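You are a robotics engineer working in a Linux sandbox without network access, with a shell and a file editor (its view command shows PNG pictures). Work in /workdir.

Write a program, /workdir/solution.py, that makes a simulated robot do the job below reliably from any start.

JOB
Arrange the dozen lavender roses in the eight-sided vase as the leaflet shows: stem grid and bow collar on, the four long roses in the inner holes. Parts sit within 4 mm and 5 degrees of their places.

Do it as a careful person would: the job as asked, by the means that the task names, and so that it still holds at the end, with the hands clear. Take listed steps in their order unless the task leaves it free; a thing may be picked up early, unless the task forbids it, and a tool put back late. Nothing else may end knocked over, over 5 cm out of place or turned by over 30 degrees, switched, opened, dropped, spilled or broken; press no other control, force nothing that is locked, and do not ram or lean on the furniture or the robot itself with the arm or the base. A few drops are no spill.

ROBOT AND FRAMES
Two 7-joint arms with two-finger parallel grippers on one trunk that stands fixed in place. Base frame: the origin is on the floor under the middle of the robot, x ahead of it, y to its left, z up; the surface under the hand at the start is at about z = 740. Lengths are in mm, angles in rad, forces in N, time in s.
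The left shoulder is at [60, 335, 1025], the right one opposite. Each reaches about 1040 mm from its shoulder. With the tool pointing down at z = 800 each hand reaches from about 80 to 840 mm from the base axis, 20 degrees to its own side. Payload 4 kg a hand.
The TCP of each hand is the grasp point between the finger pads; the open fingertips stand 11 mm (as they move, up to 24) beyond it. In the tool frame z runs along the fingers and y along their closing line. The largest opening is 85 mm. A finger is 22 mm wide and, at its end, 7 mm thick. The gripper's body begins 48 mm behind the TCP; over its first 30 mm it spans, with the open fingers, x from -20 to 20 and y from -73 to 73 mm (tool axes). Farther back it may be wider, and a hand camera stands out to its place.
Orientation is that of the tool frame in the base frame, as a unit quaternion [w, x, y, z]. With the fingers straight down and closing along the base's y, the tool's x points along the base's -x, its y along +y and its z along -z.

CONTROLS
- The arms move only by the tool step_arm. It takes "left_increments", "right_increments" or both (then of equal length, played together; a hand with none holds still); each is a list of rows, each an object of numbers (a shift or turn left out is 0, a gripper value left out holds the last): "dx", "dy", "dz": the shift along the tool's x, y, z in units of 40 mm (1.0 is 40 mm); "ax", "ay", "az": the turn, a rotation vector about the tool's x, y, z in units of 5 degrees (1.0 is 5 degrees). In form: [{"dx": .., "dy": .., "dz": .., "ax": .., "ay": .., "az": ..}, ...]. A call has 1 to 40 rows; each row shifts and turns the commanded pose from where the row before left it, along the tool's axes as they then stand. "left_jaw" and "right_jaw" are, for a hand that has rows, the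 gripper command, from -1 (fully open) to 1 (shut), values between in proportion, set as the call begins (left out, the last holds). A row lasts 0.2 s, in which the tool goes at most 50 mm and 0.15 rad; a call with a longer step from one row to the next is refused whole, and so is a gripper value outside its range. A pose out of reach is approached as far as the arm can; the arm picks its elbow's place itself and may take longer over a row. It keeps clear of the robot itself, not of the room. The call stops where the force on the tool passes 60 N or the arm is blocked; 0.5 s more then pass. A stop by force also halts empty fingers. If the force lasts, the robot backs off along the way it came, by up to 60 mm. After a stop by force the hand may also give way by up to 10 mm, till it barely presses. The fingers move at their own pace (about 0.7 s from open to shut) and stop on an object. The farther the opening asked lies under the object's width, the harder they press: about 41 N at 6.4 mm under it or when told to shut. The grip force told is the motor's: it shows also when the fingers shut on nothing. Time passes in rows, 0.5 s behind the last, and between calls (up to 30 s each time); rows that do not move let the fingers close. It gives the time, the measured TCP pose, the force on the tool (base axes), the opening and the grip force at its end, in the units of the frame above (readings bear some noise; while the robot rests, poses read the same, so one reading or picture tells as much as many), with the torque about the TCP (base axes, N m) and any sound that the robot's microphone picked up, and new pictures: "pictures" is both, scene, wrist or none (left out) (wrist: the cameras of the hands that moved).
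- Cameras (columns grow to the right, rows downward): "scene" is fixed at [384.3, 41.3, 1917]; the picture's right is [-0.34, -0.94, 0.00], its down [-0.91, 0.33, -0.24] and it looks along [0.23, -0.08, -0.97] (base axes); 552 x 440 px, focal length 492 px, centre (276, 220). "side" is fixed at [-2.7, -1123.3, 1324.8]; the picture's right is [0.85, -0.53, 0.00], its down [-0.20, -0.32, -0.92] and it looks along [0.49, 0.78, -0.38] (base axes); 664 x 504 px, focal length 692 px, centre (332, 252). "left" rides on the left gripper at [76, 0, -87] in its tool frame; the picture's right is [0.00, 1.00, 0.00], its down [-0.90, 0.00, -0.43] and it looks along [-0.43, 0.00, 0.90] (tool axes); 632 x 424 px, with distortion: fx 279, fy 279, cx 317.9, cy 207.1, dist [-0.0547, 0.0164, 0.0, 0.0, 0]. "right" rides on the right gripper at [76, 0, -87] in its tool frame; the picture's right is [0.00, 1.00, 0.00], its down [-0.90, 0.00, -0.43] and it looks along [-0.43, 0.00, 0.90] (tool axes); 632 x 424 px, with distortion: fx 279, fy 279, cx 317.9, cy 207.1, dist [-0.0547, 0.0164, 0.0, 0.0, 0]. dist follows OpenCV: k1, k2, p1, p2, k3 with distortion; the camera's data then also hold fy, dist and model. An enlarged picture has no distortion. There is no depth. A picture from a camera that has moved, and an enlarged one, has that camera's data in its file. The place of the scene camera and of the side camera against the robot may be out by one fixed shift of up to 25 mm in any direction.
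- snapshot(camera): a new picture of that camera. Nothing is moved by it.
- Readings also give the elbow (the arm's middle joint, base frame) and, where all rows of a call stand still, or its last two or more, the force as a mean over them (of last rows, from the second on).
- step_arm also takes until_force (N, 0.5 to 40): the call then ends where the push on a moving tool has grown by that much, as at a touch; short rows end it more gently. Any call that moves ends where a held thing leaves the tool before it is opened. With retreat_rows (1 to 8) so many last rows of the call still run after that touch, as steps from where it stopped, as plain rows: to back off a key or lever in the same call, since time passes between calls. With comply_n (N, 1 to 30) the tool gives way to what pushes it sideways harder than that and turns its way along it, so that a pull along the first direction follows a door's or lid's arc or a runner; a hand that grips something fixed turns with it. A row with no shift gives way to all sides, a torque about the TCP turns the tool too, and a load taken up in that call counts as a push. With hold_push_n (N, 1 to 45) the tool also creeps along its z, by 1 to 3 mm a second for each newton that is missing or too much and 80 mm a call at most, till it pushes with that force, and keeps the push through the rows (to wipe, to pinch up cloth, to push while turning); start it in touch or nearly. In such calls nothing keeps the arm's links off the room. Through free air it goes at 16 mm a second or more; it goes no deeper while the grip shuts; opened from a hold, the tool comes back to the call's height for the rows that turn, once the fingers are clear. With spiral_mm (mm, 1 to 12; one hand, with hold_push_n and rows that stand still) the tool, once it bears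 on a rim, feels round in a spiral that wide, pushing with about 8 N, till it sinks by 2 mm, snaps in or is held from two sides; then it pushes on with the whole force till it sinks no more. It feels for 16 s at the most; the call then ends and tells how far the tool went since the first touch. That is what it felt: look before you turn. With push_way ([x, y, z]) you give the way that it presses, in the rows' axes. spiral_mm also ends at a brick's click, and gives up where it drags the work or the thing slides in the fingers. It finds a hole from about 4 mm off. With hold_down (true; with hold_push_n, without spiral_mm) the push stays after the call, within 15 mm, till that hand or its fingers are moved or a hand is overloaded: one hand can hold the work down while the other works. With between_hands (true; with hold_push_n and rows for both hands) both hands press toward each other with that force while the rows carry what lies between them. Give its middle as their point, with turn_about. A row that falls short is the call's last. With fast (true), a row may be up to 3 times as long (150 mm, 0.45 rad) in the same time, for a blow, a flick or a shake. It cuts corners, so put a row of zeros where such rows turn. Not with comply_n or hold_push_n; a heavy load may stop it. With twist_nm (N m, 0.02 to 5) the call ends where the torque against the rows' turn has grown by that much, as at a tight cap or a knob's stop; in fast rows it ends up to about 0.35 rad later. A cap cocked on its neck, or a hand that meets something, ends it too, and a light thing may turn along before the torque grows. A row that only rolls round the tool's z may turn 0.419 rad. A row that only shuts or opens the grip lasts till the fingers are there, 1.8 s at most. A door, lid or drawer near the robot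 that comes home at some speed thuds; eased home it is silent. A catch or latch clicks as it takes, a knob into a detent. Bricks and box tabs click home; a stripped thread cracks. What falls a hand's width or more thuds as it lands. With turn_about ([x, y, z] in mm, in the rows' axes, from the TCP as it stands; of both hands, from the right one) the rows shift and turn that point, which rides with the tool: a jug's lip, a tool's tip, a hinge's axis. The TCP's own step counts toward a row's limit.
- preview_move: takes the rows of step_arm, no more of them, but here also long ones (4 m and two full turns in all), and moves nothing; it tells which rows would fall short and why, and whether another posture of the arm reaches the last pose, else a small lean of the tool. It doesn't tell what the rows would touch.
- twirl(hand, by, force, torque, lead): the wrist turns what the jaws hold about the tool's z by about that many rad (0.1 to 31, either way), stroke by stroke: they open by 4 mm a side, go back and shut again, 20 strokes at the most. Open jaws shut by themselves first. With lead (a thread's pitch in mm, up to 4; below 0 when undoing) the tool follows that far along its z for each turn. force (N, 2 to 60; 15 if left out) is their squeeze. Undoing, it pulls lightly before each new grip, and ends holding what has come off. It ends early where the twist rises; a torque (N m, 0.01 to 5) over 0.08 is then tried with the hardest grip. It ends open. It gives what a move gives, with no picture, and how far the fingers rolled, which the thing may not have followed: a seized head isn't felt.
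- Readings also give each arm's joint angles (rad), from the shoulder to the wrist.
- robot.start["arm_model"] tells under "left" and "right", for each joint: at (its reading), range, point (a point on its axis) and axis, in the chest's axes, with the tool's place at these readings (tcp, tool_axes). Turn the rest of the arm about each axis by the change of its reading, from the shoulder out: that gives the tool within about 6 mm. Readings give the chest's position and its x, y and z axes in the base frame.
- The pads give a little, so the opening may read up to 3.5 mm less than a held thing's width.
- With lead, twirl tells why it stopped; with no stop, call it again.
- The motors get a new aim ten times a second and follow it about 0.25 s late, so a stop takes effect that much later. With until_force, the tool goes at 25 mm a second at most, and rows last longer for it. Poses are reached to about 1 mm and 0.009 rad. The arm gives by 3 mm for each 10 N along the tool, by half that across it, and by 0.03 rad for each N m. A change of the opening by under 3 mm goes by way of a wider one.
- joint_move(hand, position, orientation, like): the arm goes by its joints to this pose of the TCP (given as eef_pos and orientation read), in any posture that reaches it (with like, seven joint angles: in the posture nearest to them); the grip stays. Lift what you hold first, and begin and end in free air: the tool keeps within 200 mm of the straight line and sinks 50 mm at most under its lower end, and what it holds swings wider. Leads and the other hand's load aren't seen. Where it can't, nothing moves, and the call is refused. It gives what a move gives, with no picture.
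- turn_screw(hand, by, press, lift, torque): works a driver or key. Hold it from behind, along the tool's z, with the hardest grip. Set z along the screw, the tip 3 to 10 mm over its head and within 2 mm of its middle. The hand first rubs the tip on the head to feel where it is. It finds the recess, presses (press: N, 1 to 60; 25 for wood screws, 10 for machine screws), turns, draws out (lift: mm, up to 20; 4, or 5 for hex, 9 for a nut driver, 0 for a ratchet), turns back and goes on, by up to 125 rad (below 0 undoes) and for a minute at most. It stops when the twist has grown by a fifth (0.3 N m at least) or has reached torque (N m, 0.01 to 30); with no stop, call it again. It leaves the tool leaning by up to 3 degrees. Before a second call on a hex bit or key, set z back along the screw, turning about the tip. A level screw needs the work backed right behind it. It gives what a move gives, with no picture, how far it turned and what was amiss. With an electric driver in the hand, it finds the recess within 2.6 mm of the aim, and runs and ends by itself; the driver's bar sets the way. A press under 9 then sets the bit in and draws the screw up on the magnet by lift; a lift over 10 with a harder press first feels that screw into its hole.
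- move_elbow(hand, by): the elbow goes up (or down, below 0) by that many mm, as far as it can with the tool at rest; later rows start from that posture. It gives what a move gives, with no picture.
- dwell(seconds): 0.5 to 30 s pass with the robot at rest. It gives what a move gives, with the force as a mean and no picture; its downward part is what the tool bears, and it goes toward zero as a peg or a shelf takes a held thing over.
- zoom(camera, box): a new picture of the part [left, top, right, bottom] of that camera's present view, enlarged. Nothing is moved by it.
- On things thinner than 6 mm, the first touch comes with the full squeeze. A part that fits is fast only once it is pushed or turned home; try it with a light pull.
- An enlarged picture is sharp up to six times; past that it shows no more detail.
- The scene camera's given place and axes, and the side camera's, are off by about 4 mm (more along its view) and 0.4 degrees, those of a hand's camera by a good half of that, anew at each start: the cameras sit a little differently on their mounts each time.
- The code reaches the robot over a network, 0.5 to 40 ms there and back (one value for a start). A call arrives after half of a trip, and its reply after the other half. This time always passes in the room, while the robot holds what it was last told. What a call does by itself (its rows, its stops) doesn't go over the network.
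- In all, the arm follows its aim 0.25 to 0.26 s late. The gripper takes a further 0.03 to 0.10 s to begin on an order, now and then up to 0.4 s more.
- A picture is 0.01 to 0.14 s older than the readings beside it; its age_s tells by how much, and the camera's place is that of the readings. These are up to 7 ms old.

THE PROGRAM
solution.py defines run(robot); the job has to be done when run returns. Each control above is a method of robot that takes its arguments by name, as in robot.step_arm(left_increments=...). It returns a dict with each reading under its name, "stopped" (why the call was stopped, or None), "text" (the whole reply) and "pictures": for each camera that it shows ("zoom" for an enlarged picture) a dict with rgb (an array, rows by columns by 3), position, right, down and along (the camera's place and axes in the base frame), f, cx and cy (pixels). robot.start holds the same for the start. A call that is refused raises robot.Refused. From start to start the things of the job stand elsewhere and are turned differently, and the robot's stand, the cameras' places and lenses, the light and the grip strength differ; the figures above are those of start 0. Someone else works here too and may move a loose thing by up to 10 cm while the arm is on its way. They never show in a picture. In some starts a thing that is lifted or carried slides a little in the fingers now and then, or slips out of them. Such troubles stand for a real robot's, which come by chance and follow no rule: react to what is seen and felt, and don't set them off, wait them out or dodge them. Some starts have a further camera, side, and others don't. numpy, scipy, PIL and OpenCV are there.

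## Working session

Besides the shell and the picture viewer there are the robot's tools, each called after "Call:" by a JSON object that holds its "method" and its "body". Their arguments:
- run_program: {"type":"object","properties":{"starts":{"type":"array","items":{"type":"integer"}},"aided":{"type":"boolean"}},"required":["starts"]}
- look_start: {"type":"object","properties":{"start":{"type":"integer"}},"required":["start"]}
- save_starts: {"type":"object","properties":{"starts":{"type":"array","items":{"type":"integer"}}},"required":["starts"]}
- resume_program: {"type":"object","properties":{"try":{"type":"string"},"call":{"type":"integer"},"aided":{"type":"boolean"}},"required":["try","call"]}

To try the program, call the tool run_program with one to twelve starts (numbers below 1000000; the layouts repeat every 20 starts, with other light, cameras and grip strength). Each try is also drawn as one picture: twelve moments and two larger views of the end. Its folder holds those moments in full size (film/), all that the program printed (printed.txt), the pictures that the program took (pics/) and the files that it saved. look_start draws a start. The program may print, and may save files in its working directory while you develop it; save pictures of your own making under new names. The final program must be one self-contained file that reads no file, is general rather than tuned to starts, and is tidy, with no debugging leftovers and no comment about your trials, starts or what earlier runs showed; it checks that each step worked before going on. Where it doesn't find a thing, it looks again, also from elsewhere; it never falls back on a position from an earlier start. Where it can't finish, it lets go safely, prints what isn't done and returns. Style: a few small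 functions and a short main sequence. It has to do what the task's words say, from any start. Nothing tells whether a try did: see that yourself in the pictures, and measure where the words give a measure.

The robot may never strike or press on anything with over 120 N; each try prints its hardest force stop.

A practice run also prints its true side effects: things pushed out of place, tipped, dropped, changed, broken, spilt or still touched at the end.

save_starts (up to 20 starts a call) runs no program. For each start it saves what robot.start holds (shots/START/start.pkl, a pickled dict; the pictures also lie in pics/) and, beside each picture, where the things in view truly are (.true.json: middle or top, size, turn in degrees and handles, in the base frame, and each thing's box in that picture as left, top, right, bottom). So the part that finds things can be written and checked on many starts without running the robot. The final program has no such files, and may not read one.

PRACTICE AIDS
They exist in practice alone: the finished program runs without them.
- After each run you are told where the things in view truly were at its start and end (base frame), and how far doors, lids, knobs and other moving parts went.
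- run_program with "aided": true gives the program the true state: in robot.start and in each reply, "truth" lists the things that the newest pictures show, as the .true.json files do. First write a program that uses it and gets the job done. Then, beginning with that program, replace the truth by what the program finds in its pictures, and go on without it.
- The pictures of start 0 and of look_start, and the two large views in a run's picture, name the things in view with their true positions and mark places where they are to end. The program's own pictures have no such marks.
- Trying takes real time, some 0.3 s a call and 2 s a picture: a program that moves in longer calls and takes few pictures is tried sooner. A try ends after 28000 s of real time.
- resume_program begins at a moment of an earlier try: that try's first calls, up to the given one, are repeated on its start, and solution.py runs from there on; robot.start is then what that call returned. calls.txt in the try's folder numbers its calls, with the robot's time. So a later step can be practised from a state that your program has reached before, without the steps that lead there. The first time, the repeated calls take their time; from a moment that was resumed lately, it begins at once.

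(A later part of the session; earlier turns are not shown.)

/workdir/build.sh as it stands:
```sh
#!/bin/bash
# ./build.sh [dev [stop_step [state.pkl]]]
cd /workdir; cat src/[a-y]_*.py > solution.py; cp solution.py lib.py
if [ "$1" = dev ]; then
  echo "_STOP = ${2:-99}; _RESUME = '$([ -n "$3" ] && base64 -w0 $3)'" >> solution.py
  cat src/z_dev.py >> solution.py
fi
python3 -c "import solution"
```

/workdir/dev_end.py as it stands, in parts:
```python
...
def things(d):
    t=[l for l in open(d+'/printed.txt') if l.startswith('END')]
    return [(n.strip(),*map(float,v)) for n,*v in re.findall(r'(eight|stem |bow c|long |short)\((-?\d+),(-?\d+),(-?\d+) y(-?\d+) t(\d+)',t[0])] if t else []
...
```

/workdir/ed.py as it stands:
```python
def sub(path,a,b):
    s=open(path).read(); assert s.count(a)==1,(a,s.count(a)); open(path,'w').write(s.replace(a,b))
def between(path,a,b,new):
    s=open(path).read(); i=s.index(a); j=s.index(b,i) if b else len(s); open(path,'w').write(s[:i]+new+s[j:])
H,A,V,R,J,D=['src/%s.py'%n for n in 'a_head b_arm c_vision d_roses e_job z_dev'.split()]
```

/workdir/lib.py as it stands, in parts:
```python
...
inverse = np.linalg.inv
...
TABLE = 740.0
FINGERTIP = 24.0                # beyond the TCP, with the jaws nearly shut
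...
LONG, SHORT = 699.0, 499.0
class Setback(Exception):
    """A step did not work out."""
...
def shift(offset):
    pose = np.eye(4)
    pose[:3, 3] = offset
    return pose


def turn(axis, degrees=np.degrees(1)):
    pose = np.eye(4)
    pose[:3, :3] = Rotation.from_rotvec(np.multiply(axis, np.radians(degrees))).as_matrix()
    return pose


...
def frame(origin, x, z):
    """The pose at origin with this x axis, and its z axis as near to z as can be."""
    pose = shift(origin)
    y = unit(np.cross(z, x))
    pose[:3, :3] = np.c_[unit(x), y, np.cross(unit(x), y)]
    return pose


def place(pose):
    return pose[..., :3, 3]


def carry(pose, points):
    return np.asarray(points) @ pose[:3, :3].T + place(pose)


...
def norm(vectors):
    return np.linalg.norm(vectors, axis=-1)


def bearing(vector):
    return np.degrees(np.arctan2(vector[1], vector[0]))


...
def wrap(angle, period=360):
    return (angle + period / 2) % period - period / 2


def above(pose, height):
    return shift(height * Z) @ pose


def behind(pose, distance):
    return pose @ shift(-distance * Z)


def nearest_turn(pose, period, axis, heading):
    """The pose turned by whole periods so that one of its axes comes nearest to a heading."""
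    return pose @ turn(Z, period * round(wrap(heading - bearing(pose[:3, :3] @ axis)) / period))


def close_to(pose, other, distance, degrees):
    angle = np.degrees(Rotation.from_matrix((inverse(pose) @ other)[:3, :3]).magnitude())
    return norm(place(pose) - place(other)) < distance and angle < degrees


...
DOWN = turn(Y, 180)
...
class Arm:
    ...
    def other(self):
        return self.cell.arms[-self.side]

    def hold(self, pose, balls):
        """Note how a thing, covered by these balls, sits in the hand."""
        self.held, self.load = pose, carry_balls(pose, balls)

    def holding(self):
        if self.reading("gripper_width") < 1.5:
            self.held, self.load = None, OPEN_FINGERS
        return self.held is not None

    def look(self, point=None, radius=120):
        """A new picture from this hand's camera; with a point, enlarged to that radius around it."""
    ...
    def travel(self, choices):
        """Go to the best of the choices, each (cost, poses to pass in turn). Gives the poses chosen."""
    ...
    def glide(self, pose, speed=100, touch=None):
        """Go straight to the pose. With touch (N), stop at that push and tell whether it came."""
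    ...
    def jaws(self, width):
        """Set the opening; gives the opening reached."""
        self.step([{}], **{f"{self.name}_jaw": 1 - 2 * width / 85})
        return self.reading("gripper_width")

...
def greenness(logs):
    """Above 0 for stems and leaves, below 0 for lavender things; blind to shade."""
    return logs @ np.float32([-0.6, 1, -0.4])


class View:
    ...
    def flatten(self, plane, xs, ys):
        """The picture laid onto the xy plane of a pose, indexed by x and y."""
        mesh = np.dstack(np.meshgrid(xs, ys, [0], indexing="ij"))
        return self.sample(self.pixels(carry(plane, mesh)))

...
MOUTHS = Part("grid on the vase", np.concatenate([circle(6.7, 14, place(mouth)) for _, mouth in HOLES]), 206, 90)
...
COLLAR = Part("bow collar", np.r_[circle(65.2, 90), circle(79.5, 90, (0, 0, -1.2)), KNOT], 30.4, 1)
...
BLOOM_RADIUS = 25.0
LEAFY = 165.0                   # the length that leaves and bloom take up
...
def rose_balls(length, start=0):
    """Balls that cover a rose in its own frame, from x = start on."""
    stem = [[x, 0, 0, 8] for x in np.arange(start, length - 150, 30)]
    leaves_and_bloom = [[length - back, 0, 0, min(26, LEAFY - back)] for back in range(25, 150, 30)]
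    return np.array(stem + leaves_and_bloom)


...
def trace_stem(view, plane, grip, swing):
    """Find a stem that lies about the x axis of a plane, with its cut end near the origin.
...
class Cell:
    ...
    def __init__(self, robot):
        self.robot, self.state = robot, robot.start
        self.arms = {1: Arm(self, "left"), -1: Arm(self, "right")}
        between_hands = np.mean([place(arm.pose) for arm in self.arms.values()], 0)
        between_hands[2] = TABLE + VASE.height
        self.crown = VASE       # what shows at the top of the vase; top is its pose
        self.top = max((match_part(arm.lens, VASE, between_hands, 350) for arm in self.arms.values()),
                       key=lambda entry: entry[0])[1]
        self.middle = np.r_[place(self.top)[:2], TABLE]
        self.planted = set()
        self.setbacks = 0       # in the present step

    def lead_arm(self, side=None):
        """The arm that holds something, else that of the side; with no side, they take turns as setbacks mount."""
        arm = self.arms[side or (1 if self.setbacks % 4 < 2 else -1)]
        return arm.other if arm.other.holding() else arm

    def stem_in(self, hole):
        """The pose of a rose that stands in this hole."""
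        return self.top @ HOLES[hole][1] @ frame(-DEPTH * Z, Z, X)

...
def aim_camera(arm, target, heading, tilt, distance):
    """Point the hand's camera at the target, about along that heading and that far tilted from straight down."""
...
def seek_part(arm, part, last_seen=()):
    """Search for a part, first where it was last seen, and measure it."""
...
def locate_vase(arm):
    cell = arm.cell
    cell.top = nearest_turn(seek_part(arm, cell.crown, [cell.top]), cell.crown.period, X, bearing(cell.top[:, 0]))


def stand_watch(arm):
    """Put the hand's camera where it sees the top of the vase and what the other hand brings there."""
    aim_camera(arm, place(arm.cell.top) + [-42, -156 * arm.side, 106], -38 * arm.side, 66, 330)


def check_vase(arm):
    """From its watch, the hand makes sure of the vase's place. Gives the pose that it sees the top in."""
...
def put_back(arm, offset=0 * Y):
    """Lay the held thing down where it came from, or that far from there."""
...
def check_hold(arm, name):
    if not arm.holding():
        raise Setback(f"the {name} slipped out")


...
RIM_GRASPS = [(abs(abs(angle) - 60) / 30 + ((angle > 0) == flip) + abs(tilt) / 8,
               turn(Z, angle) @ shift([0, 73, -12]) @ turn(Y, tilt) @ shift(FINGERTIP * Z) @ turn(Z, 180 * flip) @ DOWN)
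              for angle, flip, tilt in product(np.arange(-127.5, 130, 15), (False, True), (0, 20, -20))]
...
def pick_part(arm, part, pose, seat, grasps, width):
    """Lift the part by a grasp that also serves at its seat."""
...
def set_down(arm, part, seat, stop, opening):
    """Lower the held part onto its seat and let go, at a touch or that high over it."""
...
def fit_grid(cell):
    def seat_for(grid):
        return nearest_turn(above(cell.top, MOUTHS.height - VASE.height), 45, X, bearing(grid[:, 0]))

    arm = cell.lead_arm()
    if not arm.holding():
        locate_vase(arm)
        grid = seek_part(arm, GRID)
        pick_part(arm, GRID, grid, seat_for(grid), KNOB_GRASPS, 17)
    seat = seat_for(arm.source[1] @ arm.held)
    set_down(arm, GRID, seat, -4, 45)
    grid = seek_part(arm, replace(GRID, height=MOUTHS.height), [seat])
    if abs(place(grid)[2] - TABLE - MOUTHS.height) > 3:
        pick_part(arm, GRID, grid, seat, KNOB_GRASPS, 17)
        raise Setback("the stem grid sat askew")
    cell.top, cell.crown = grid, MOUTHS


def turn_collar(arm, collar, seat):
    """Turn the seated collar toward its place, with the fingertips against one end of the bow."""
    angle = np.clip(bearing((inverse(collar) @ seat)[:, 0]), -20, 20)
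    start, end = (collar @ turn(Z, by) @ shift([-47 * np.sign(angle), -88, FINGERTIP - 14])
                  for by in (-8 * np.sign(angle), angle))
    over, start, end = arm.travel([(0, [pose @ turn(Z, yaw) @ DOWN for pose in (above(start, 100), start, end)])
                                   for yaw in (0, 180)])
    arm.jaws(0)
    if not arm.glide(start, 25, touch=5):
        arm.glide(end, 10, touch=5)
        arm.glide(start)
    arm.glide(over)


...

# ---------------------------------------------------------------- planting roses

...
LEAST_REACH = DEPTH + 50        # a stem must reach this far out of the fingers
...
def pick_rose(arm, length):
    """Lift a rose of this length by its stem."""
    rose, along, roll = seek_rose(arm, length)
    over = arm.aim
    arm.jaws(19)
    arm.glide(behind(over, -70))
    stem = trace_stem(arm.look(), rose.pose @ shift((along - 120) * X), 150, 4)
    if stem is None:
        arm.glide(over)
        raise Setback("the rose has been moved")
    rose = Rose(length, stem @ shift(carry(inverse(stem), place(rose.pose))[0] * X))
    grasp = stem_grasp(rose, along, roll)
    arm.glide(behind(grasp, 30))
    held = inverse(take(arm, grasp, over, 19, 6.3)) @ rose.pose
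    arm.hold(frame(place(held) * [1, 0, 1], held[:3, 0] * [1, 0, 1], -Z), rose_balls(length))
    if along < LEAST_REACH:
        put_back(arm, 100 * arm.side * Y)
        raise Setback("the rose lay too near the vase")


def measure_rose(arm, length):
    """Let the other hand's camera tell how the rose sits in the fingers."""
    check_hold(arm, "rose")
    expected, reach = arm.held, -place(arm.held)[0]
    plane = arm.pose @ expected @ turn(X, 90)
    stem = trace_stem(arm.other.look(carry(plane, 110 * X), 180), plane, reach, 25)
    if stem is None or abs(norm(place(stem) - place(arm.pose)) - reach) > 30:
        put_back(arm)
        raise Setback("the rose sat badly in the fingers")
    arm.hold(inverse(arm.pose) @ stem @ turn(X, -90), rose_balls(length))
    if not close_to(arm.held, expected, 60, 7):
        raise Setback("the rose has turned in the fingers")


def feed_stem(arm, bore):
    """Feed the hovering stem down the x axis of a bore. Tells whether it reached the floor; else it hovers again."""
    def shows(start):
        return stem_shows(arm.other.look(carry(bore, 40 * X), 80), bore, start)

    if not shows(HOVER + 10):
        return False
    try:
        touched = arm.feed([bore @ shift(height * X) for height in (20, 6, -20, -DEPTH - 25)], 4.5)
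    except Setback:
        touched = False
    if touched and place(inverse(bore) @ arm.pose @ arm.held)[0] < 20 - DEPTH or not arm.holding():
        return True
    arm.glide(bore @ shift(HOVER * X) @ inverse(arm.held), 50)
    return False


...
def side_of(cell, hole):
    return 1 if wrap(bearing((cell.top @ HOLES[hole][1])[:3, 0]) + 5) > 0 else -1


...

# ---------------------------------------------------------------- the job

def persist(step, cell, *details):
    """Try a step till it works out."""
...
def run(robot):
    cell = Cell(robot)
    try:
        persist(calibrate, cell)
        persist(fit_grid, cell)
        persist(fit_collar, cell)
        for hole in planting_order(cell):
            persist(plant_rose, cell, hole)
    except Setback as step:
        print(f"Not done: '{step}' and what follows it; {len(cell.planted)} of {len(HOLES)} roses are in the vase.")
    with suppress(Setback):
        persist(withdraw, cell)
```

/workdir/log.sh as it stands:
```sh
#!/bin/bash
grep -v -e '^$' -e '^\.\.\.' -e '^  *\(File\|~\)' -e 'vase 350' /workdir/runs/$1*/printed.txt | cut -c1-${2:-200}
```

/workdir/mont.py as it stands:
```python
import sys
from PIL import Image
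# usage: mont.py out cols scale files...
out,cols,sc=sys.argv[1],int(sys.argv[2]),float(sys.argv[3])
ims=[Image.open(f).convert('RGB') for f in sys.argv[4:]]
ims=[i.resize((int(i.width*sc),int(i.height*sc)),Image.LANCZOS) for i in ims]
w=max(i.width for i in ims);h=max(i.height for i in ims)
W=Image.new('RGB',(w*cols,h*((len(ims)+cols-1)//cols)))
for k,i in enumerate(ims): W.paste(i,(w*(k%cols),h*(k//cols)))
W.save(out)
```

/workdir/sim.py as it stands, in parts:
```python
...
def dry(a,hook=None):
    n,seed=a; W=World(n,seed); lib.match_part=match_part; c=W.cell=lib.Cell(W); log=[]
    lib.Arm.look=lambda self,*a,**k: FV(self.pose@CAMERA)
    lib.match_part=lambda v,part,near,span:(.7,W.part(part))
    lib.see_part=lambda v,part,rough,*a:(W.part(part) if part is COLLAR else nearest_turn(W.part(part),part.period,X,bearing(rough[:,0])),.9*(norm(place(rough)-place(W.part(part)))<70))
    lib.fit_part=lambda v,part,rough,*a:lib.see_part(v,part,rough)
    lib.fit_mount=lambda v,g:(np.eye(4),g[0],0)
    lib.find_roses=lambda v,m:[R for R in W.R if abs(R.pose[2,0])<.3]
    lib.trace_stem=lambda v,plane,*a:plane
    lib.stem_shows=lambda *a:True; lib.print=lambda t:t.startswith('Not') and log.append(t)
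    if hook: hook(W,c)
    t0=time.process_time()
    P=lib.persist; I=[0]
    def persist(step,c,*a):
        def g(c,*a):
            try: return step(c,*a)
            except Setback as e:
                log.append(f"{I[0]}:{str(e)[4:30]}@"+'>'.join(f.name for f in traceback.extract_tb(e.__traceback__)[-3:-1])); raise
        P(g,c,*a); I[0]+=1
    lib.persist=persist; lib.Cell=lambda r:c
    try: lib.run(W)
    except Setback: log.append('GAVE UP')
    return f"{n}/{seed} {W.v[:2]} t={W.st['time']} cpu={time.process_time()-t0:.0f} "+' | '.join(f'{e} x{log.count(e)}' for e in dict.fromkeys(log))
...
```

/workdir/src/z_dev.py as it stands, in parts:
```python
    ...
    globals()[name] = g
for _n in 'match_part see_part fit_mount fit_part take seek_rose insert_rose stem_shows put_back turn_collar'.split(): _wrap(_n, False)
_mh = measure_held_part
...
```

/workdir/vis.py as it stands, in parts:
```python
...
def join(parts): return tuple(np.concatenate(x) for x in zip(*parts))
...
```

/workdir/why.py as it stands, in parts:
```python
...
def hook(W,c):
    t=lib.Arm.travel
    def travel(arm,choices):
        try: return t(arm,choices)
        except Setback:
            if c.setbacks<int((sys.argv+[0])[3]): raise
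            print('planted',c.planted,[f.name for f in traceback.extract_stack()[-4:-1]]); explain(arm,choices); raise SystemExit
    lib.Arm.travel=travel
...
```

```bash
cd /workdir && for s in 10 11 8; do echo "## $s"; ./log.sh 029_start$s 170 | grep -e DEV -e ===== | cut -c1-150; done
```

```text
## 10
===== 0/0 step 0 calibrate () <[498.6  -8.3 940. ] [24.  0.  0.]>
===== 101/45 step 1 fit_grid () <[498.6  -8.3 940. ] [24.  0.  0.]>
===== 194/92 step 2 fit_collar () <[500.4 -11.8 946.5] [22.7  0.   0. ]>
      DEV 93 joint_move orientation {'g': (500.0, -11.0, -67.0)} [510.4, 18.6, 1118.2] [438.9, -448.3, 1110.5]
===== 296/145 step 3 plant_rose (1) <[500.1 -11.7 945.2] [22.7  0.   0. ]>
      DEV 170 step_arm until_force {1: (-1.7, 3.5, 3)} [465.1, 11.7, 1144.0] [310.8, 28.7, 1168.9]
      DEV 171 step_arm left_jaw {1: (1.4, 3.8, 4)} [465.1, 11.7, 1143.9] [310.8, 28.7, 1168.9]
===== 349/173 step 4 plant_rose (0) <[500.5 -11.6 946.4] [22.8  0.   0. ]>
      DEV 199 step_arm until_force {'g': (499.0, -11.0, -67.0), 0: (-5.0, 1.1, 2), 1: (2.0, 5.1, 4)} [513.8, 29.3, 1144.6] [310.6, 28.6, 1170.0]
      DEV 200 step_arm left_jaw {0: (-2.8, 0.9, 3)} [513.7, 29.3, 1144.6] [310.6, 28.6, 1170.1]
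===== 398/202 step 5 plant_rose (3) <[500.8 -11.8 945.8] [22.9  0.   0. ]>
      DEV 230 step_arm until_force {1: (2.4, 4.2, 4), 3: (0.7, 0.2, 4)} [310.4, -51.0, 1169.7] [536.6, -34.2, 1142.5]
      DEV 231 step_arm right_jaw {3: (1.7, 0.6, 4)} [310.4, -51.0, 1169.7] [536.6, -34.1, 1142.5]
===== 455/233 step 6 plant_rose (2) <[500.5 -12.4 946.1] [22.9  0.   0. ]>
      DEV 258 step_arm until_force {2: (0.4, 1.2, 3)} [310.7, -52.0, 1170.5] [484.6, -54.6, 1144.8]
      DEV 259 step_arm right_jaw {2: (2.0, -0.3, 4)} [310.7, -52.0, 1170.5] [485.5, -54.4, 1144.6]
===== 503/261 step 7 plant_rose (7) <[500.5 -12.5 946.1] [22.8  0.   0. ]>
      DEV 288 step_arm until_force {'g': (500.0, -11.0, -67.0), 0: (-1.9, 1.3, 3)} [310.9, -52.0, 1170.5] [434.9, -21.7, 1057.0]
===== 560/291 step 8 plant_rose (10) <[500.4 -12.4 946.2] [22.8  0.   0. ]>
      DEV 320 step_arm right_increments {0: (-1.5, 0.4, 3), 3: (2.6, 1.0, 4), 2: (1.7, 0.6, 4)} [310.7, -52.0, 1170.5] [568.3, -227.7, 1066.8]
===== 613/321 step 9 plant_rose (8) <[500.6 -12.3 946.1] [22.8  0.   0. ]>
===== 666/351 step 10 plant_rose (9) <[500.8 -12.3 946.2] [22.9  0.   0. ]>
===== 717/380 step 11 plant_rose (11) <[500.7 -12.4 946.4] [23.  0.  0.]>
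===== 781/412 step 12 plant_rose (4) <[500.1 -11.8 946.1] [23.2  0.   0. ]>
      DEV 414 joint_move orientation {0: (-1.9, 1.3, 3)} [578.4, 220.3, 1088.4] [311.2, 28.3, 1169.9]
===== 835/442 step 13 plant_rose (6) <[500.1 -11.8 946.1] [23.2  0.   0. ]>
      DEV 469 step_arm until_force {1: (3.3, 4.5, 4)} [453.3, 44.7, 1052.0] [310.2, 29.0, 1169.8]
===== 889/472 step 14 plant_rose (5) <[500.2 -11.7 946.1] [23.1  0.   0. ]>
===== 964/508 step 15 withdraw () <[500.3 -11.6 946. ] [23.2  0.   0. ]>
## 11
===== 0/0 step 0 calibrate () <[453.2  45.6 940. ] [12.  0.  0.]>
===== 90/46 step 1 fit_grid () <[453.2  45.6 940. ] [12.  0.  0.]>
===== 152/82 step 2 fit_collar () <[454.5  39.8 946.6] [10.6  0.   0. ]>
      DEV 83 joint_move orientation {'g': (455.0, 40.0, -79.0)} [466.7, 70.0, 1119.1] [393.2, -394.7, 1109.9]
===== 239/131 step 3 plant_rose (0) <[454.5  39.7 944.9] [10.6  0.   0. ]>
      DEV 156 step_arm until_force {0: (0.0, -0.4, 3)} [478.1, 80.5, 1142.9] [265.1, 80.2, 1167.6]
      DEV 157 step_arm left_jaw {0: (0.6, -1.2, 3)} [478.2, 80.5, 1142.9] [265.1, 80.2, 1167.6]
===== 285/159 step 4 plant_rose (1) <[455.   39.8 945.4] [10.6  0.   0. ]>
      DEV 185 step_arm until_force {'g': (456.0, 40.0, -79.0), 1: (0.3, -2.6, 4)} [424.1, 74.0, 1143.6] [265.5, 80.2, 1168.3]
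      DEV 186 step_arm left_jaw {1: (2.0, -1.5, 4)} [424.1, 74.0, 1143.6] [265.5, 80.2, 1168.3]
===== 334/188 step 5 plant_rose (3) <[454.9  39.9 945.7] [10.6  0.   0. ]>
      DEV 215 step_arm until_force {3: (-0.5, 0.4, 3)} [266.5, 0.1, 1170.1] [488.9, 11.5, 1146.1]
      DEV 216 step_arm right_jaw {3: (1.7, 0.7, 4)} [266.5, 0.1, 1170.1] [488.9, 11.4, 1146.0]
===== 388/218 step 6 plant_rose (2) <[455.3  40.2 945.5] [10.7  0.   0. ]>
      DEV 244 step_arm until_force {'g': (455.0, 40.0, -79.0), 2: (0.9, 0.2, 4)} [266.7, 0.1, 1170.1] [432.7, -1.6, 1147.8]
===== 437/247 step 7 plant_rose (11) <[455.5  40.3 945.4] [10.7  0.   0. ]>
===== 492/277 step 8 plant_rose (8) <[455.5  40.3 945.3] [10.7  0.   0. ]>
      DEV 279 joint_move orientation {2: (1.4, -0.7, 4)} [266.7, 1.0, 1169.9] [533.2, -181.2, 1087.7]
      DEV 304 step_arm until_force {'g': (455.0, 40.0, -80.0), 1: (3.9, -2.6, 4), 0: (0.3, 1.0, 3), 3: (0.9, 0.2, 4), 2: (2.2, -3.7, 4)} [266.9, 0.9, 
===== 546/307 step 9 plant_rose (10) <[455.4  40.1 945.2] [10.6  0.   0. ]>
      DEV 336 step_arm right_increments {1: (3.9, -2.6, 5)} [266.9, 0.9, 1169.8] [532.0, -288.8, 798.3]
      DEV 348 step_arm until_force {'g': (455.0, 41.0, -80.0)} [266.9, 0.9, 1169.8] [492.4, -24.3, 1065.3]
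      DEV 350 step_arm right_increments {0: (1.2, 1.5, 3)} [266.9, 0.9, 1169.8] [531.8, -180.0, 1065.6]
===== 619/351 step 10 plant_rose (9) <[454.3  40.5 945.4] [10.1  0.   0. ]>
===== 669/381 step 11 plant_rose (4) <[454.2  40.7 945.5] [10.2  0.   0. ]>
      DEV 409 step_arm until_force {0: (1.2, 1.5, 4)} [533.1, 102.1, 1224.0] [264.6, 81.5, 1168.6]
===== 731/413 step 12 plant_rose (7) <[454.   40.4 945.7] [10.1  0.   0. ]>
      DEV 414 joint_move orientation {1: (4.5, -3.5, 5), 2: (1.4, -4.3, 4)} [500.9, 221.6, 1032.8] [264.6, 81.5, 1168.6]
===== 784/443 step 13 plant_rose (5) <[454.3  40.6 945.7] [10.  0.  0.]>
      DEV 469 step_arm until_force {0: (2.0, 2.1, 4)} [468.3, 118.0, 1056.2] [264.6, 81.2, 1168.6]
===== 834/472 step 14 plant_rose (6) <[454.1  40.6 945.8] [10.  0.  0.]>
===== 882/501 step 15 withdraw () <[454.1  40.6 945.8] [10.  0.  0.]>
## 8
===== 0/0 step 0 calibrate () <[451.2  89.1 940. ] [24.  0.  0.]>
===== 92/45 step 1 fit_grid () <[451.2  89.1 940. ] [24.  0.  0.]>
===== 158/81 step 2 fit_collar () <[452.5  90.7 946.1] [22.5  0.   0. ]>
      DEV 82 joint_move orientation {'g': (452.0, 90.0, -68.0)} [463.2, 118.3, 1118.2] [391.7, -351.0, 1109.6]
===== 257/133 step 3 plant_rose (1) <[452.5  90.7 944.9] [22.6  0.   0. ]>
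      DEV 159 step_arm until_force {1: (-3.3, -0.4, 3)} [418.5, 115.4, 1142.5] [263.0, 131.2, 1168.0]
      DEV 160 step_arm left_jaw {1: (3.4, -0.8, 5)} [418.5, 115.4, 1142.5] [263.0, 131.2, 1168.0]
===== 312/162 step 4 plant_rose (0) <[452.8  91.4 945.6] [22.5  0.   0. ]>
      DEV 188 step_arm until_force {0: (1.5, -1.6, 4)} [467.0, 135.4, 1144.2] [263.4, 132.1, 1169.0]
      DEV 189 step_arm left_jaw {0: (2.4, -1.2, 4)} [467.0, 135.5, 1144.1] [263.4, 132.1, 1169.0]
===== 361/191 step 5 plant_rose (3) <[452.9  91.2 945.4] [22.5  0.   0. ]>
      DEV 218 step_arm until_force {1: (3.7, -1.8, 5), 3: (2.2, 1.9, 4)} [263.5, 49.0, 1169.7] [489.9, 66.4, 1142.3]
      DEV 219 step_arm right_jaw {3: (3.5, 1.4, 4)} [263.5, 49.0, 1169.7] [491.0, 67.1, 1142.3]
===== 413/221 step 6 plant_rose (2) <[452.8  90.5 946.1] [22.5  0.   0. ]>
      DEV 246 step_arm until_force {2: (-2.3, 2.2, 3)} [263.3, 48.0, 1170.6] [439.0, 50.7, 1145.3]
      DEV 247 step_arm right_jaw {2: (-0.0, 2.1, 4)} [263.3, 48.0, 1170.6] [439.2, 50.6, 1145.2]
===== 460/249 step 7 plant_rose (7) <[453.   90.3 946.3] [22.6  0.   0. ]>
===== 515/280 step 8 plant_rose (10) <[453.2  90.4 946.1] [22.6  0.   0. ]>
===== 570/312 step 9 plant_rose (8) <[452.9  90.5 946.3] [22.5  0.   0. ]>
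      DEV 313 joint_move orientation {1: (2.8, -2.2, 5), 2: (0.9, 2.5, 4)} [263.8, 48.2, 1170.5] [500.0, -143.0, 1087.3]
      DEV 337 step_arm until_force {3: (4.4, 1.8, 4)} [263.6, 48.2, 1170.5] [392.5, 16.0, 1219.6]
      DEV 338 step_arm until_force {'g': (452.0, 90.0, -67.0), 1: (3.7, -1.8, 5)} [263.6, 48.1, 1170.5] [408.7, 32.0, 1051.3]
===== 622/341 step 10 plant_rose (9) <[453.   90.5 946.3] [22.6  0.   0. ]>
===== 703/380 step 11 plant_rose (11) <[452.8  90.5 946.1] [22.6  0.   0. ]>
===== 766/413 step 12 plant_rose (4) <[453.   91.1 945.1] [22.6  0.   0. ]>
      DEV 443 step_arm left_increments {1: (2.8, -2.2, 5)} [519.7, 308.6, 1067.2] [263.4, 131.5, 1168.2]
===== 819/444 step 13 plant_rose (6) <[452.7  91.5 945.6] [22.6  0.   0. ]>
      DEV 469 step_arm until_force {'g': (452.0, 90.0, -68.0)} [407.8, 148.6, 1053.2] [263.0, 132.1, 1169.2]
===== 867/472 step 14 plant_rose (5) <[452.8  91.4 945.5] [22.6  0.   0. ]>
===== 916/501 step 15 withdraw () <[452.8  91.5 945.4] [22.5  0.   0. ]>
```

```bash
cd /workdir && for d in runs/02[2-9]*; do echo "$(basename $d): $(grep -h ' held <' $d/printed.txt | python3 -c "
import sys,re
o=[]
for l in sys.stdin:
    v=[float(x) for x in re.findall(r'-?\d+\.\d*',l.split('held')[1])]
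    o.append('%d/%.1f'%(-v[0],v[4]))
print(' '.join(o))")"; done; ./log.sh 029_start3 200 | sed -n '/step 3 /,$p' | head -120
```

```text
022_start1: 384/-0.1 387/-0.3 395/-0.2 387/0.0 299/-0.2 306/-2.8 299/-0.1 310/0.3 301/0.0 323/2.6 326/-2.6 304/0.2 298/0.2 308/-0.1
023_start1: 
024_start1: 
025_start0: 384/0.1 384/0.1 384/-0.2 380/0.2 301/-0.1 311/-0.0 290/0.0 314/0.3 299/-0.1 308/0.3 311/0.2 298/0.1
025_start12: 385/-0.3 386/-0.2 385/-4.8 388/0.1 301/0.0 311/-0.1 290/-0.1 294/-0.5 315/0.1 298/-0.3 297/-0.3 297/-0.2 312/-2.4
025_start3: 
026_start3: 385/-0.1
027_start4: 
028_start23: 394/-0.2 389/-0.1 399/-0.1 386/-0.4 302/0.1 313/0.1 315/0.1 302/0.2 303/-0.1 312/0.1 305/0.2 315/0.0
028_start44: 390/-0.5 387/-0.2 398/-0.5 387/-0.4 300/-0.1 301/-0.1 295/-0.1 316/0.1 302/0.0 306/0.8 311/-0.1 297/0.0 315/-0.9
028_start71: 384/-0.2 386/-0.2 398/-0.3 384/-0.2 303/-0.0 313/0.0 302/-0.1 312/0.2 300/-0.0 303/-0.3 303/-0.1 310/0.2
029_start10: 386/-0.3 387/-0.4 398/-0.2 387/-0.1 302/0.1 311/0.1 299/0.0 318/0.1 301/0.1 301/0.1 299/0.0 314/0.2
029_start11: 384/-0.1 385/0.1 397/-0.0 393/-0.1 300/0.1 314/0.0 314/-0.3 314/-0.9 301/-0.1 312/-0.0 303/0.0 309/0.1
029_start3: 383/-0.1 387/-0.0 384/0.1
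029_start8: 382/-0.3 385/-0.4 391/-0.2 387/-0.4 303/-0.1 311/0.2 296/0.3 315/0.1 300/-0.1 311/-0.0 298/-0.2 313/-0.0
029_start9: 386/-0.4 386/-0.3 403/-0.6 387/-0.2
===== 243/122 step 3 plant_rose (1) <[501.4  89.5 943.8] [22.7  0.   0. ]>
258/128 seek_rose left 699.00 -> (Rose699<[997.3 369.1 743.5] [179.7  -1.8   0. ]> 385.00 0)
    263/133 glide touch False [612.6 372.6 766.6] left [-0.2  1.1  0.1] F [ 0.5 -0.1 -0.3] w 18.7
267/136 take left 19 6.30 -> <[612.6 372.5 766.5] [ 179.8   -1.9 -180. ]>
      TRUE long (650,372,875 y-175 t88)
276/140 see_part  grid on the vase -> (<[502.8  90.6 946.1] [23.  0.  0.]> 0.93)
      TRUE long (419,263,1330 y-76 t3)
276/141 held <[-383.3    0.    10.7] [  0.   -0.1 180. ]>
278/143 stem_shows  45.00 -> True
      TRUE long (458,109,1330 y-76 t3)
    280/144 glide touch False [ 454.9  119.9 1347.9] left [-0.6  0.4 -0.4] F [ 0.8 -0.2 -0.4] w 6.0
    281/145 glide touch False [ 457.1  119.3 1334.3] left [ 0.1  0.3 -0.3] F [-0.4  0.5 -0.2] w 6.0
    282/146 glide touch False [ 457.   118.7 1308.5] left [-0.9 -0.1 -0.1] F [-0.1 -0.3  0. ] w 6.0
      DEV 147 step_arm until_force {1: (-2.0, -0.9, 3)} [466.0, 116.0, 1142.9] [312.1, 130.3, 1164.6]
    290/147 glide touch True [ 466.7  114.7 1141.9] left [-2.6 -0.3 25.1] F [-0.4 -0.2  1.4] w 6.0
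      DEV 148 step_arm left_jaw {1: (4.7, -1.4, 5)} [466.0, 116.1, 1142.9] [312.1, 130.3, 1164.6]
      DEV 149 step_arm left_increments {1: (4.1, -2.7, 5)} [426.5, 272.9, 1142.4] [312.1, 130.3, 1164.6]
293/149 insert_rose left 1 -> None
      TRUE long (466,107,1108 y-76 t5)
293/150 stem_shows  207.00 -> True
===== 293/150 step 4 plant_rose (0) <[502.8  90.6 946.1] [23.  0.  0.]>
307/157 seek_rose left 699.00 -> (Rose699<[995.4 460.1 743.4] [-179.9   -1.8    0. ]> 385.00 0)
    312/162 glide touch False [610.7 459.1 766.5] left [-0.2 -0.9 -0. ] F [0.  0.4 0.4] w 19.4
316/165 take left 19 6.30 -> <[610.3 460.5 766.6] [ 180.    -1.8 -179.9]>
      TRUE long (651,461,875 y-179 t88)
325/170 see_part  grid on the vase -> (<[503.3  90.8 946.1] [23.  0.  0.]> 0.90)
      TRUE long (539,293,1331 y-97 t4)
325/171 held <[-387.6   -0.     9.3] [  0.  -0. 180.]>
328/173 stem_shows  45.00 -> True
      TRUE long (519,133,1334 y-97 t4)
    329/174 glide touch False [ 521.7  145.2 1352.2] left [-0.8  0.1 -0.2] F [ 0.8  0.2 -0.7] w 5.9
    330/175 glide touch False [ 522.9  145.5 1339.1] left [-0.8 -0.1  0.7] F [ 0.4 -0.1 -0.5] w 5.9
    332/176 glide touch False [ 522.4  143.9 1312.2] left [-0.9 -0.5  0.2] F [-0.2  0.4  0. ] w 5.9
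      DEV 177 step_arm until_force {0: (1.9, -2.5, 4)} [518.2, 135.9, 1144.3] [312.8, 131.3, 1166.8]
    340/177 glide touch True [ 518.9  134.6 1143.3] left [-0.6  0.9 22.8] F [-0.8  0.1  0.9] w 6.4
      DEV 178 step_arm left_jaw {0: (3.4, -0.8, 4)} [518.3, 135.9, 1144.3] [312.9, 131.3, 1166.8]
343/179 insert_rose left 0 -> None
      TRUE long (515,124,1109 y-97 t4)
343/180 stem_shows  207.00 -> True
===== 343/180 step 5 plant_rose (3) <[503.3  90.8 946.1] [23.  0.  0.]>
361/188 seek_rose right 699.00 -> (Rose699<[ 995.3 -192.8  743.5] [179.9  -1.8   0. ]> 385.00 0)
    367/193 glide touch False [ 611.5 -194.6  767. ] left [ 0.6 -0.3  0.4] F [0.1 0.1 0.5] w 19.3
371/196 take right 19 6.30 -> <[ 611.5 -194.5  767.1] [-179.8   -1.6 -179.9]>
      TRUE long (645,-192,870 y-2 t108)
    376.2 198 joint_move heard: thud
    WIDTH 376.2 198 joint_move right 5.9 -> 0.0 [590.4, -95.9, 1209.9]
    STOP 376.2 198 joint_move stopped (right hand): the held thing left the tool; the commanded pose is now the measured one
      DEV 198 joint_move orientation {'g': (501.0, 91.0, -68.0), 1: (2.1, -5.7, 5)} [313.2, 51.2, 1170.3] [590.4, -95.9, 1209.9]
376/198 insert_rose SETBACK stopped (right hand): the held thing left the tool; the commanded pose is now the measured one
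      TRUE bow c(505,90,961 y-78 t0) long (469,109,1108 y-74 t5) long (623,-74,883 y69 t66) short(524,-142,754 y-2 t87)
376/198 !!!!! SETBACK stopped (right hand): the held thing left the tool; the commanded pose is now the measured one
plant rose: stopped (right hand): the held thing left the tool; the commanded pose is now the measured one
385/203 seek_rose right 699.00 -> (Rose699<[ 998.3 -285.7  743.6] [179.3  -1.8   0. ]> 385.00 0)
    391/208 glide touch False [ 614. -284.  767.] left [ 0.1 -0.4  0.4] F [-0.5 -0.2  1.6] w 19.4
395/211 take right 19 6.30 -> <[ 614.  -284.   767.1] [ 180.    -1.9 -179.9]>
      TRUE long (649,-281,876 y177 t88)
402/215 see_part  grid on the vase -> (<[501.6  89.5 946. ] [22.3  0.   0. ]> 0.55)
      TRUE long (547,-89,1331 y90 t4)
402/216 held <[-384.9    0.     7.4] [  0.    0.1 180. ]>
405/218 stem_shows  45.00 -> True
      TRUE long (545,74,1331 y90 t4)
    406/219 glide touch False [ 545.7   64.1 1351.5] left [-0.4 -0.   1.4] F [-0.3  1.3 -1.2] w 6.0
    408/220 glide touch False [ 546.6   63.  1334.9] left [ 0.1 -0.2 -0.3] F [-0.3 -0.2 -0.2] w 6.0
    409/221 glide touch False [ 545.5   65.  1310.6] left [0.4 0.1 0.7] F [-0.8 -0.7 -1.4] w 6.0
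      DEV 222 step_arm until_force {3: (2.6, 1.0, 4)} [313.2, 51.3, 1170.3] [535.9, 69.2, 1142.3]
    417/222 glide touch True [ 535.9   69.2 1144.9] left [ 1.8 -0.2 26.9] F [-0.6  0.9  0.3] w 6.0
421/224 insert_rose right 3 -> None
      TRUE long (534,77,1109 y89 t4)
421/225 stem_shows  207.00 -> True
===== 421/225 step 6 plant_rose (2) <[501.6  89.5 946. ] [22.3  0.   0. ]>
461/243 seek_rose SETBACK a rose is not to be found
461/243 !!!!! SETBACK a rose is not to be found
plant rose: a rose is not to be found
487/256 seek_rose SETBACK a rose is not to be found
487/256 !!!!! SETBACK a rose is not to be found
plant rose: a rose is not to be found
510/269 seek_rose SETBACK a rose is not to be found
510/269 !!!!! SETBACK a rose is not to be found
plant rose: a rose is not to be found
541/284 seek_rose SETBACK a rose is not to be found
541/284 !!!!! SETBACK a rose is not to be found
plant rose: a rose is not to be found
566/297 seek_rose SETBACK a rose is not to be found
566/297 !!!!! SETBACK a rose is not to be found
plant rose: a rose is not to be found
590/310 seek_rose SETBACK a rose is not to be found
590/310 !!!!! SETBACK a rose is not to be found
plant rose: a rose is not to be found
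617/324 seek_rose SETBACK a rose is not to be found
617/324 !!!!! SETBACK a rose is not to be found
plant rose: a rose is not to be found
646/339 seek_rose SETBACK a rose is not to be found
646/339 !!!!! SETBACK a rose is not to be found
plant rose: a rose is not to be found
673/354 seek_rose SETBACK a rose is not to be found
673/354 !!!!! SETBACK a rose is not to be found
plant rose: a rose is not to be found
696/367 seek_rose SETBACK a rose is not to be found
696/367 !!!!! SETBACK a rose is not to be found
plant rose: a rose is not to be found
720/380 seek_rose SETBACK a rose is not to be found
720/380 !!!!! SETBACK a rose is not to be found
plant rose: a rose is not to be found
750/395 seek_rose SETBACK a rose is not to be found
750/395 !!!!! SETBACK a rose is not to be found
plant rose: a rose is not to be found
Not done: 'plant rose' and what follows it; 3 of 12 roses are in the vase.
===== 750/395 step 6 withdraw () <[501.6  89.5 946. ] [22.3  0.   0. ]>
mounts [('left', array([ 0.7, -1.3, -1. ]), '<[ 0.1 -0.9 -1.8] [-0.  -0.2  0. ]>'), ('right', array([0. , 0. , 2.6]), '<[-5.3  3.2 -2.6] [-0.   0.2  0. ]>')] real 1149 cpu 143
END eight(500,90,840 y-68 t0) stem (501,91,938 y-68 t0) bow c(505,90,961 y-78 t0) long (515,124,1109 y-97 t4) long (469,109,1108 y-74 t5) long (623,-74,883 y70 t66) long (534,77,1109 y89 t4) short(524
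```

```bash
cd /workdir && cat > t16.py <<'E'
from dev_end import *
A=[];B=[]
for d in sorted(glob.glob('runs/02*')):
    T=things(d)
    if sum(t[3]>1000 for t in T)>10 and T[0][0]=='eight':
        g=[t for t in T if t[0]=='stem'][0]; o=[]
        for t in T:
            if t[0] in('short','long') and t[3]>900:
                L=t[0]=='long'; per,off,r=(90,45,33.8) if L else (45,22.5,57.9)
                z=complex(t[1]-g[1],t[2]-g[2])*np.exp(-1j*np.radians(g[4]+90+off)); k=round(np.degrees(np.angle(z))/per); z=z*np.exp(-1j*np.radians(k*per))-r
                (B if L else A).append(z)
                if not L: o.append('%+.1f,%+.1f t%d'%(z.real,z.imag,t[5]))
        print(d,' | '.join(o))
for S in (A,B):
    S=np.array(S); print(S.mean(),S.real.std(),S.imag.std(),np.abs(S).max())
E
python3 t16.py; python3 mont.py /tmp/m.png 2 1 runs/029_start10/pics/561_zoom.png runs/029_start10/pics/551_zoom.png runs/029_start10/pics/571_side.png runs/029_start10/pics/572_scene.png
```

```text
runs/022_start1 +1.2,+0.8 t9 | +1.6,-0.2 t9 | +0.7,-0.3 t9 | -0.2,+0.2 t8 | +1.6,-0.2 t9 | +0.6,-0.5 t9 | +1.1,+0.7 t9 | +1.6,-0.7 t9
runs/025_start0 +1.1,-0.5 t9 | +1.1,+0.5 t9 | +0.8,+0.2 t8 | +1.5,-0.5 t9 | +1.1,+1.5 t9 | +1.5,+0.9 t9 | +1.1,+0.5 t9 | +0.8,+0.2 t9
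runs/025_start12 +1.5,-0.5 t9 | +1.1,+0.5 t8 | +1.5,-0.5 t9 | +1.1,-0.5 t9 | +1.1,+0.5 t9 | +1.5,+0.9 t9 | +1.1,-0.5 t9 | +0.8,+0.2 t9
runs/029_start10 +0.1,+0.9 t8 | +1.1,+0.5 t9 | +0.8,+0.2 t9 | +1.1,-0.5 t9 | +1.1,+0.5 t9 | +0.8,+0.2 t9 | +1.1,-0.5 t9 | +0.8,+0.2 t9
runs/029_start11 +0.3,+0.6 t9 | +0.6,+0.7 t9 | +1.5,-0.1 t9 | +1.5,+0.1 t9 | +1.5,-0.1 t9 | +0.1,-0.2 t8 | +0.6,-0.4 t9 | +1.5,+0.1 t9
runs/029_start8 +1.5,+0.5 t9 | +1.1,+1.5 t9 | +0.8,-0.2 t9 | +1.1,+0.5 t9 | +1.1,+0.5 t9 | +0.8,-0.2 t9 | +1.1,+0.5 t9 | +0.8,+1.2 t9
(1.0347367035831265+0.19002593425961467j) 0.412717334557449 0.5503310143874179 1.8656586107004185
(2.276951808830962+0.24055074187415118j) 1.5308458128734184 1.6105468908873903 5.149265034719733
```

View /tmp/m.png

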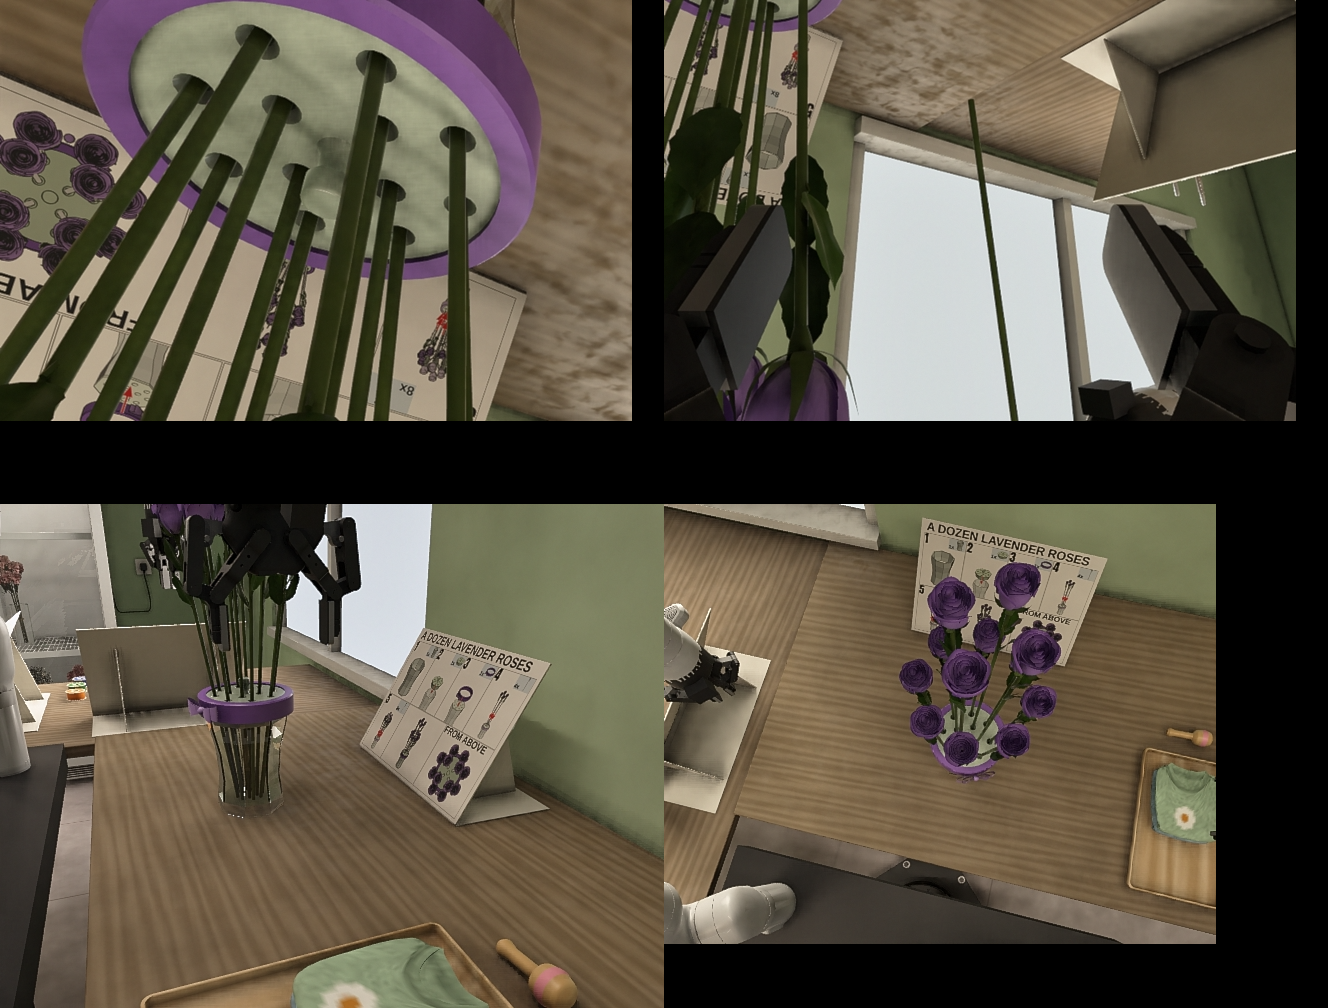

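```bash
cd /workdir && cat > e1.py <<'E'
from ed import *
# --- rose check after the lift
between(J,'    arm.hold(frame(place(held) * [1, 0, 1]','def feed_stem','''    arm.hold(frame(place(held) * [1, 0, 1], held[:3, 0] * [1, 0, 1], -Z), rose_balls(length))
    if along < LEAST_REACH:
        put_back(arm, 100 * arm.side * Y)
        raise Setback("the rose lay too near the vase")
    seen = see_held_rose(arm)
    if seen is not None and not close_to(seen, arm.held, np.inf, 7):
        put_back(arm)
        raise Setback("the rose has tipped in the fingers")


def see_held_rose(arm):
    """How the rose sits in the fingers, as the other hand's camera sees it, or None."""
    check_hold(arm, "rose")
    plane = arm.pose @ arm.held @ turn(X, 90)
    stem = trace_stem(arm.other.look(carry(plane, 110 * X), 180), plane, -place(arm.held)[0], 35)
    return None if stem is None else inverse(arm.pose) @ stem @ turn(X, -90)


def measure_rose(arm, length):
    expected, seen = arm.held, see_held_rose(arm)
    if seen is None or abs(norm(place(seen)) - norm(place(expected))) > 30:
        put_back(arm)
        raise Setback("the rose sat badly in the fingers")
    arm.hold(seen, rose_balls(length))
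    if not close_to(seen, expected, 60, 7):
        raise Setback("the rose has turned in the fingers")


''')
sub(J,'''    stem = trace_stem(arm.other.look(carry(plane, 110 * X), 180), plane, -place(arm.held)[0], 35)''','''    stem = trace_stem(arm.other.look(carry(plane, 110 * X), 180), plane, norm(place(arm.held)), 35)''')
# --- collar
sub(J,'''    cell.top, cell.crown = grid, MOUTHS
''','''    cell.top, cell.crown, cell.centred = grid, MOUTHS, seat
''')
sub(J,'''        self.middle = np.r_[place(self.top)[:2], TABLE]
''','''        self.centred = None     # the grid's pose if it had no play in the vase
        self.middle = np.r_[place(self.top)[:2], TABLE]
''')
between(J,'def turn_collar','# ---------------------------------------------------------------- planting','''def adjust_collar(arm, collar, seat):
    """Turn the seated collar with the fingertips against an end of the bow, or else centre it by its wall."""
    angle = np.clip(bearing((inverse(collar) @ seat)[:, 0]), -20, 20)
    if abs(angle) > 2.5:
        stroke = [collar @ turn(Z, by) @ shift([-47 * np.sign(angle), -88, 0]) for by in (-8 * np.sign(angle), angle)]
    else:
        off = 90 + np.clip(wrap(bearing(place(inverse(seat) @ collar)) - 90), -130, 130)      # clear of the bow
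        stroke = [seat @ turn(Z, off) @ shift(out * X) for out in (101, 91)]
    start, end = (above(pose, FINGERTIP - 14) for pose in stroke)
    over, start, end = arm.travel([(0, [pose @ turn(Z, yaw) @ DOWN for pose in (above(start, 100), start, end)])
                                   for yaw in (0, 180)])
    arm.jaws(0)
    if not arm.glide(start, 25, touch=5):
        arm.glide(end, 10, touch=5)
        arm.glide(start)
    arm.glide(over)


def fit_collar(cell):
    arm = cell.lead_arm()
    for slack in np.linspace(2, 3.5, 7):
        top = cell.centred if close_to(cell.centred, cell.top, 4, 3) else cell.top
        seat = nearest_turn(above(top, 2.5), 90, -Y, 180)
        if arm.holding():
            set_down(arm, COLLAR, seat, 4, 26)
            locate_vase(arm)
            continue
        collar = seek_part(arm, COLLAR, [seat])
        if not close_to(collar, seat, 7, 180):
            pick_part(arm, COLLAR, collar, seat, RIM_GRASPS, 14.5)
        elif close_to(above(collar, place(seat)[2] - place(collar)[2]), seat, slack, 3):
            return
        else:
            adjust_collar(arm, collar, seat)
    raise Setback("the bow collar sits askew")


''')
# --- dressing
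sub(J,'''# ---------------------------------------------------------------- the job
''','''def straighten_rose(cell, hole, offset):
    """Take a standing long rose, whose bloom is that far off, under its leaves and set it straight."""
    arm, stem = cell.arms[side_of(cell, hole)], cell.stem_in(hole)
    choices = []
    for heading, pitch in product(arm.side * np.arange(55, 140, 7), (14, 19)):
        level = frame(carry(stem, (LONG - LEAFY - 20) * X), stem[:3, 0], carry(turn(Z, heading), -X))
        straight = behind(level @ turn(Y, -pitch), 14)
        askew = shift(0.7 * offset) @ straight
        choices.append((abs(wrap(heading - bearing(stem[:, 0]))) / 40, [behind(askew, 120), askew, straight]))
    outside, askew, straight = arm.travel(choices)
    arm.jaws(22)
    with suppress(Setback):
        if not arm.glide(askew, 25, touch=4):
            arm.jaws(0)
            arm.glide(straight, 10, touch=4)
    arm.jaws(22)
    arm.glide(outside)


def dress_roses(cell):
    """The long roses have play in their holes: see from two sides that each stands straight."""
    stand_watch(cell.arms[-1])
    cell.top = check_vase(cell.arms[-1])
    blooms = [carry(cell.stem_in(hole), (LONG - BLOOM_RADIUS) * X) for hole in range(4)]
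    views = []
    for arm in cell.arms.values():
        aim_camera(arm, np.mean(blooms, 0), -50 * arm.side, 50, 300)
        views.append(arm.look(np.mean(blooms, 0), 100))
    offsets = [bloom_offset(views, bloom) for bloom in blooms]
    askew = [hole for hole in range(4) if norm(offsets[hole]) > min(6 + cell.setbacks, 10)]
    for hole in askew:
        with suppress(Setback):
            straighten_rose(cell, hole, offsets[hole])
    if askew:
        raise Setback("a long rose stood askew")


# ---------------------------------------------------------------- the job
''')
sub(J,'''            persist(plant_rose, cell, hole)
''','''            persist(plant_rose, cell, hole)
        persist(dress_roses, cell)
''')
s=open(R).read().rstrip('\n')+'''


def bloom_offset(views, middle):
    """How far a standing bloom is from that middle, as a level vector; it takes views from two sides."""
    steps = np.arange(-60, 60.1, 0.5)
    radii = np.hypot(*np.meshgrid(steps, steps))
    disc = np.float32(np.clip(BLOOM_RADIUS - radii, -3, 3) * (radii < BLOOM_RADIUS + 7))
    ways, asides = [], []
    for view in views:
        sight = middle - place(view.pose)
        facing = frame(middle, np.cross(sight, Z), sight)
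        lavender = np.float32(greenness(view.flatten(facing, steps, steps)) < -0.12)
        ways.append(facing[:3, 0])
        asides.append(steps[(cv2.filter2D(lavender, -1, disc) * (radii < 25)).max(1).argmax()])
    return np.linalg.pinv(ways) @ asides


'''
open(R,'w').write(s)
sub(D,"put_back turn_collar'","put_back adjust_collar see_held_rose bloom_offset straighten_rose'")
sub('sim.py',"    lib.stem_shows=lambda","    lib.bloom_offset=lambda v,m:np.array([8.,5,0])*(c.setbacks==0)\n    lib.stem_shows=lambda")
sub('sim.py',"    if hook: hook(W,c)","""    S=lib.straighten_rose
    def straighten(*a):
        try: S(*a)
        except Setback as e: log.append(f'straighten{a[1]} {e}'); raise
    lib.straighten_rose=straighten
    if hook: hook(W,c)""")
E
python3 e1.py && ./build.sh && python3 -c "
from lib import *
l=frame([0,0,0],Z,-Y); print((l@turn(Y,-15))[:3,2])" && time python3 sim.py 0,1,3,5,8,12 0
```

```text
[ 0.         -0.96592583 -0.25881905]
0/0 [550. -10.] t=672.7 cpu=78 15:left arm finds no clear wa@dress_roses>aim_camera x12 | Not done: 'g' and what follows it; 12 of 12 roses are in the vase. x1
1/0 [441. 143.] t=670.3 cpu=86 6:right arm falls short@plant_rose>insert_rose x1 | 15:left arm finds no clear wa@dress_roses>aim_camera x12 | Not done: 'g' and what follows it; 12 of 12 roses are in the vase. x1
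3/0 [500.  90.] t=662.0 cpu=83 15:left arm finds no clear wa@dress_roses>aim_camera x12 | Not done: 'g' and what follows it; 12 of 12 roses are in the vase. x1
5/0 [450.  40.] t=643.2 cpu=84 15:left arm finds no clear wa@dress_roses>aim_camera x12 | Not done: 'g' and what follows it; 12 of 12 roses are in the vase. x1
8/0 [450.  90.] t=666.1 cpu=85 15:left arm finds no clear wa@dress_roses>aim_camera x12 | Not done: 'g' and what follows it; 12 of 12 roses are in the vase. x1
12/0 [450. -10.] t=658.1 cpu=82 15:left arm finds no clear wa@dress_roses>aim_camera x12 | Not done: 'g' and what follows it; 12 of 12 roses are in the vase. x1
real	4m19.179s
user	8m19.691s
sys	0m0.742s
```

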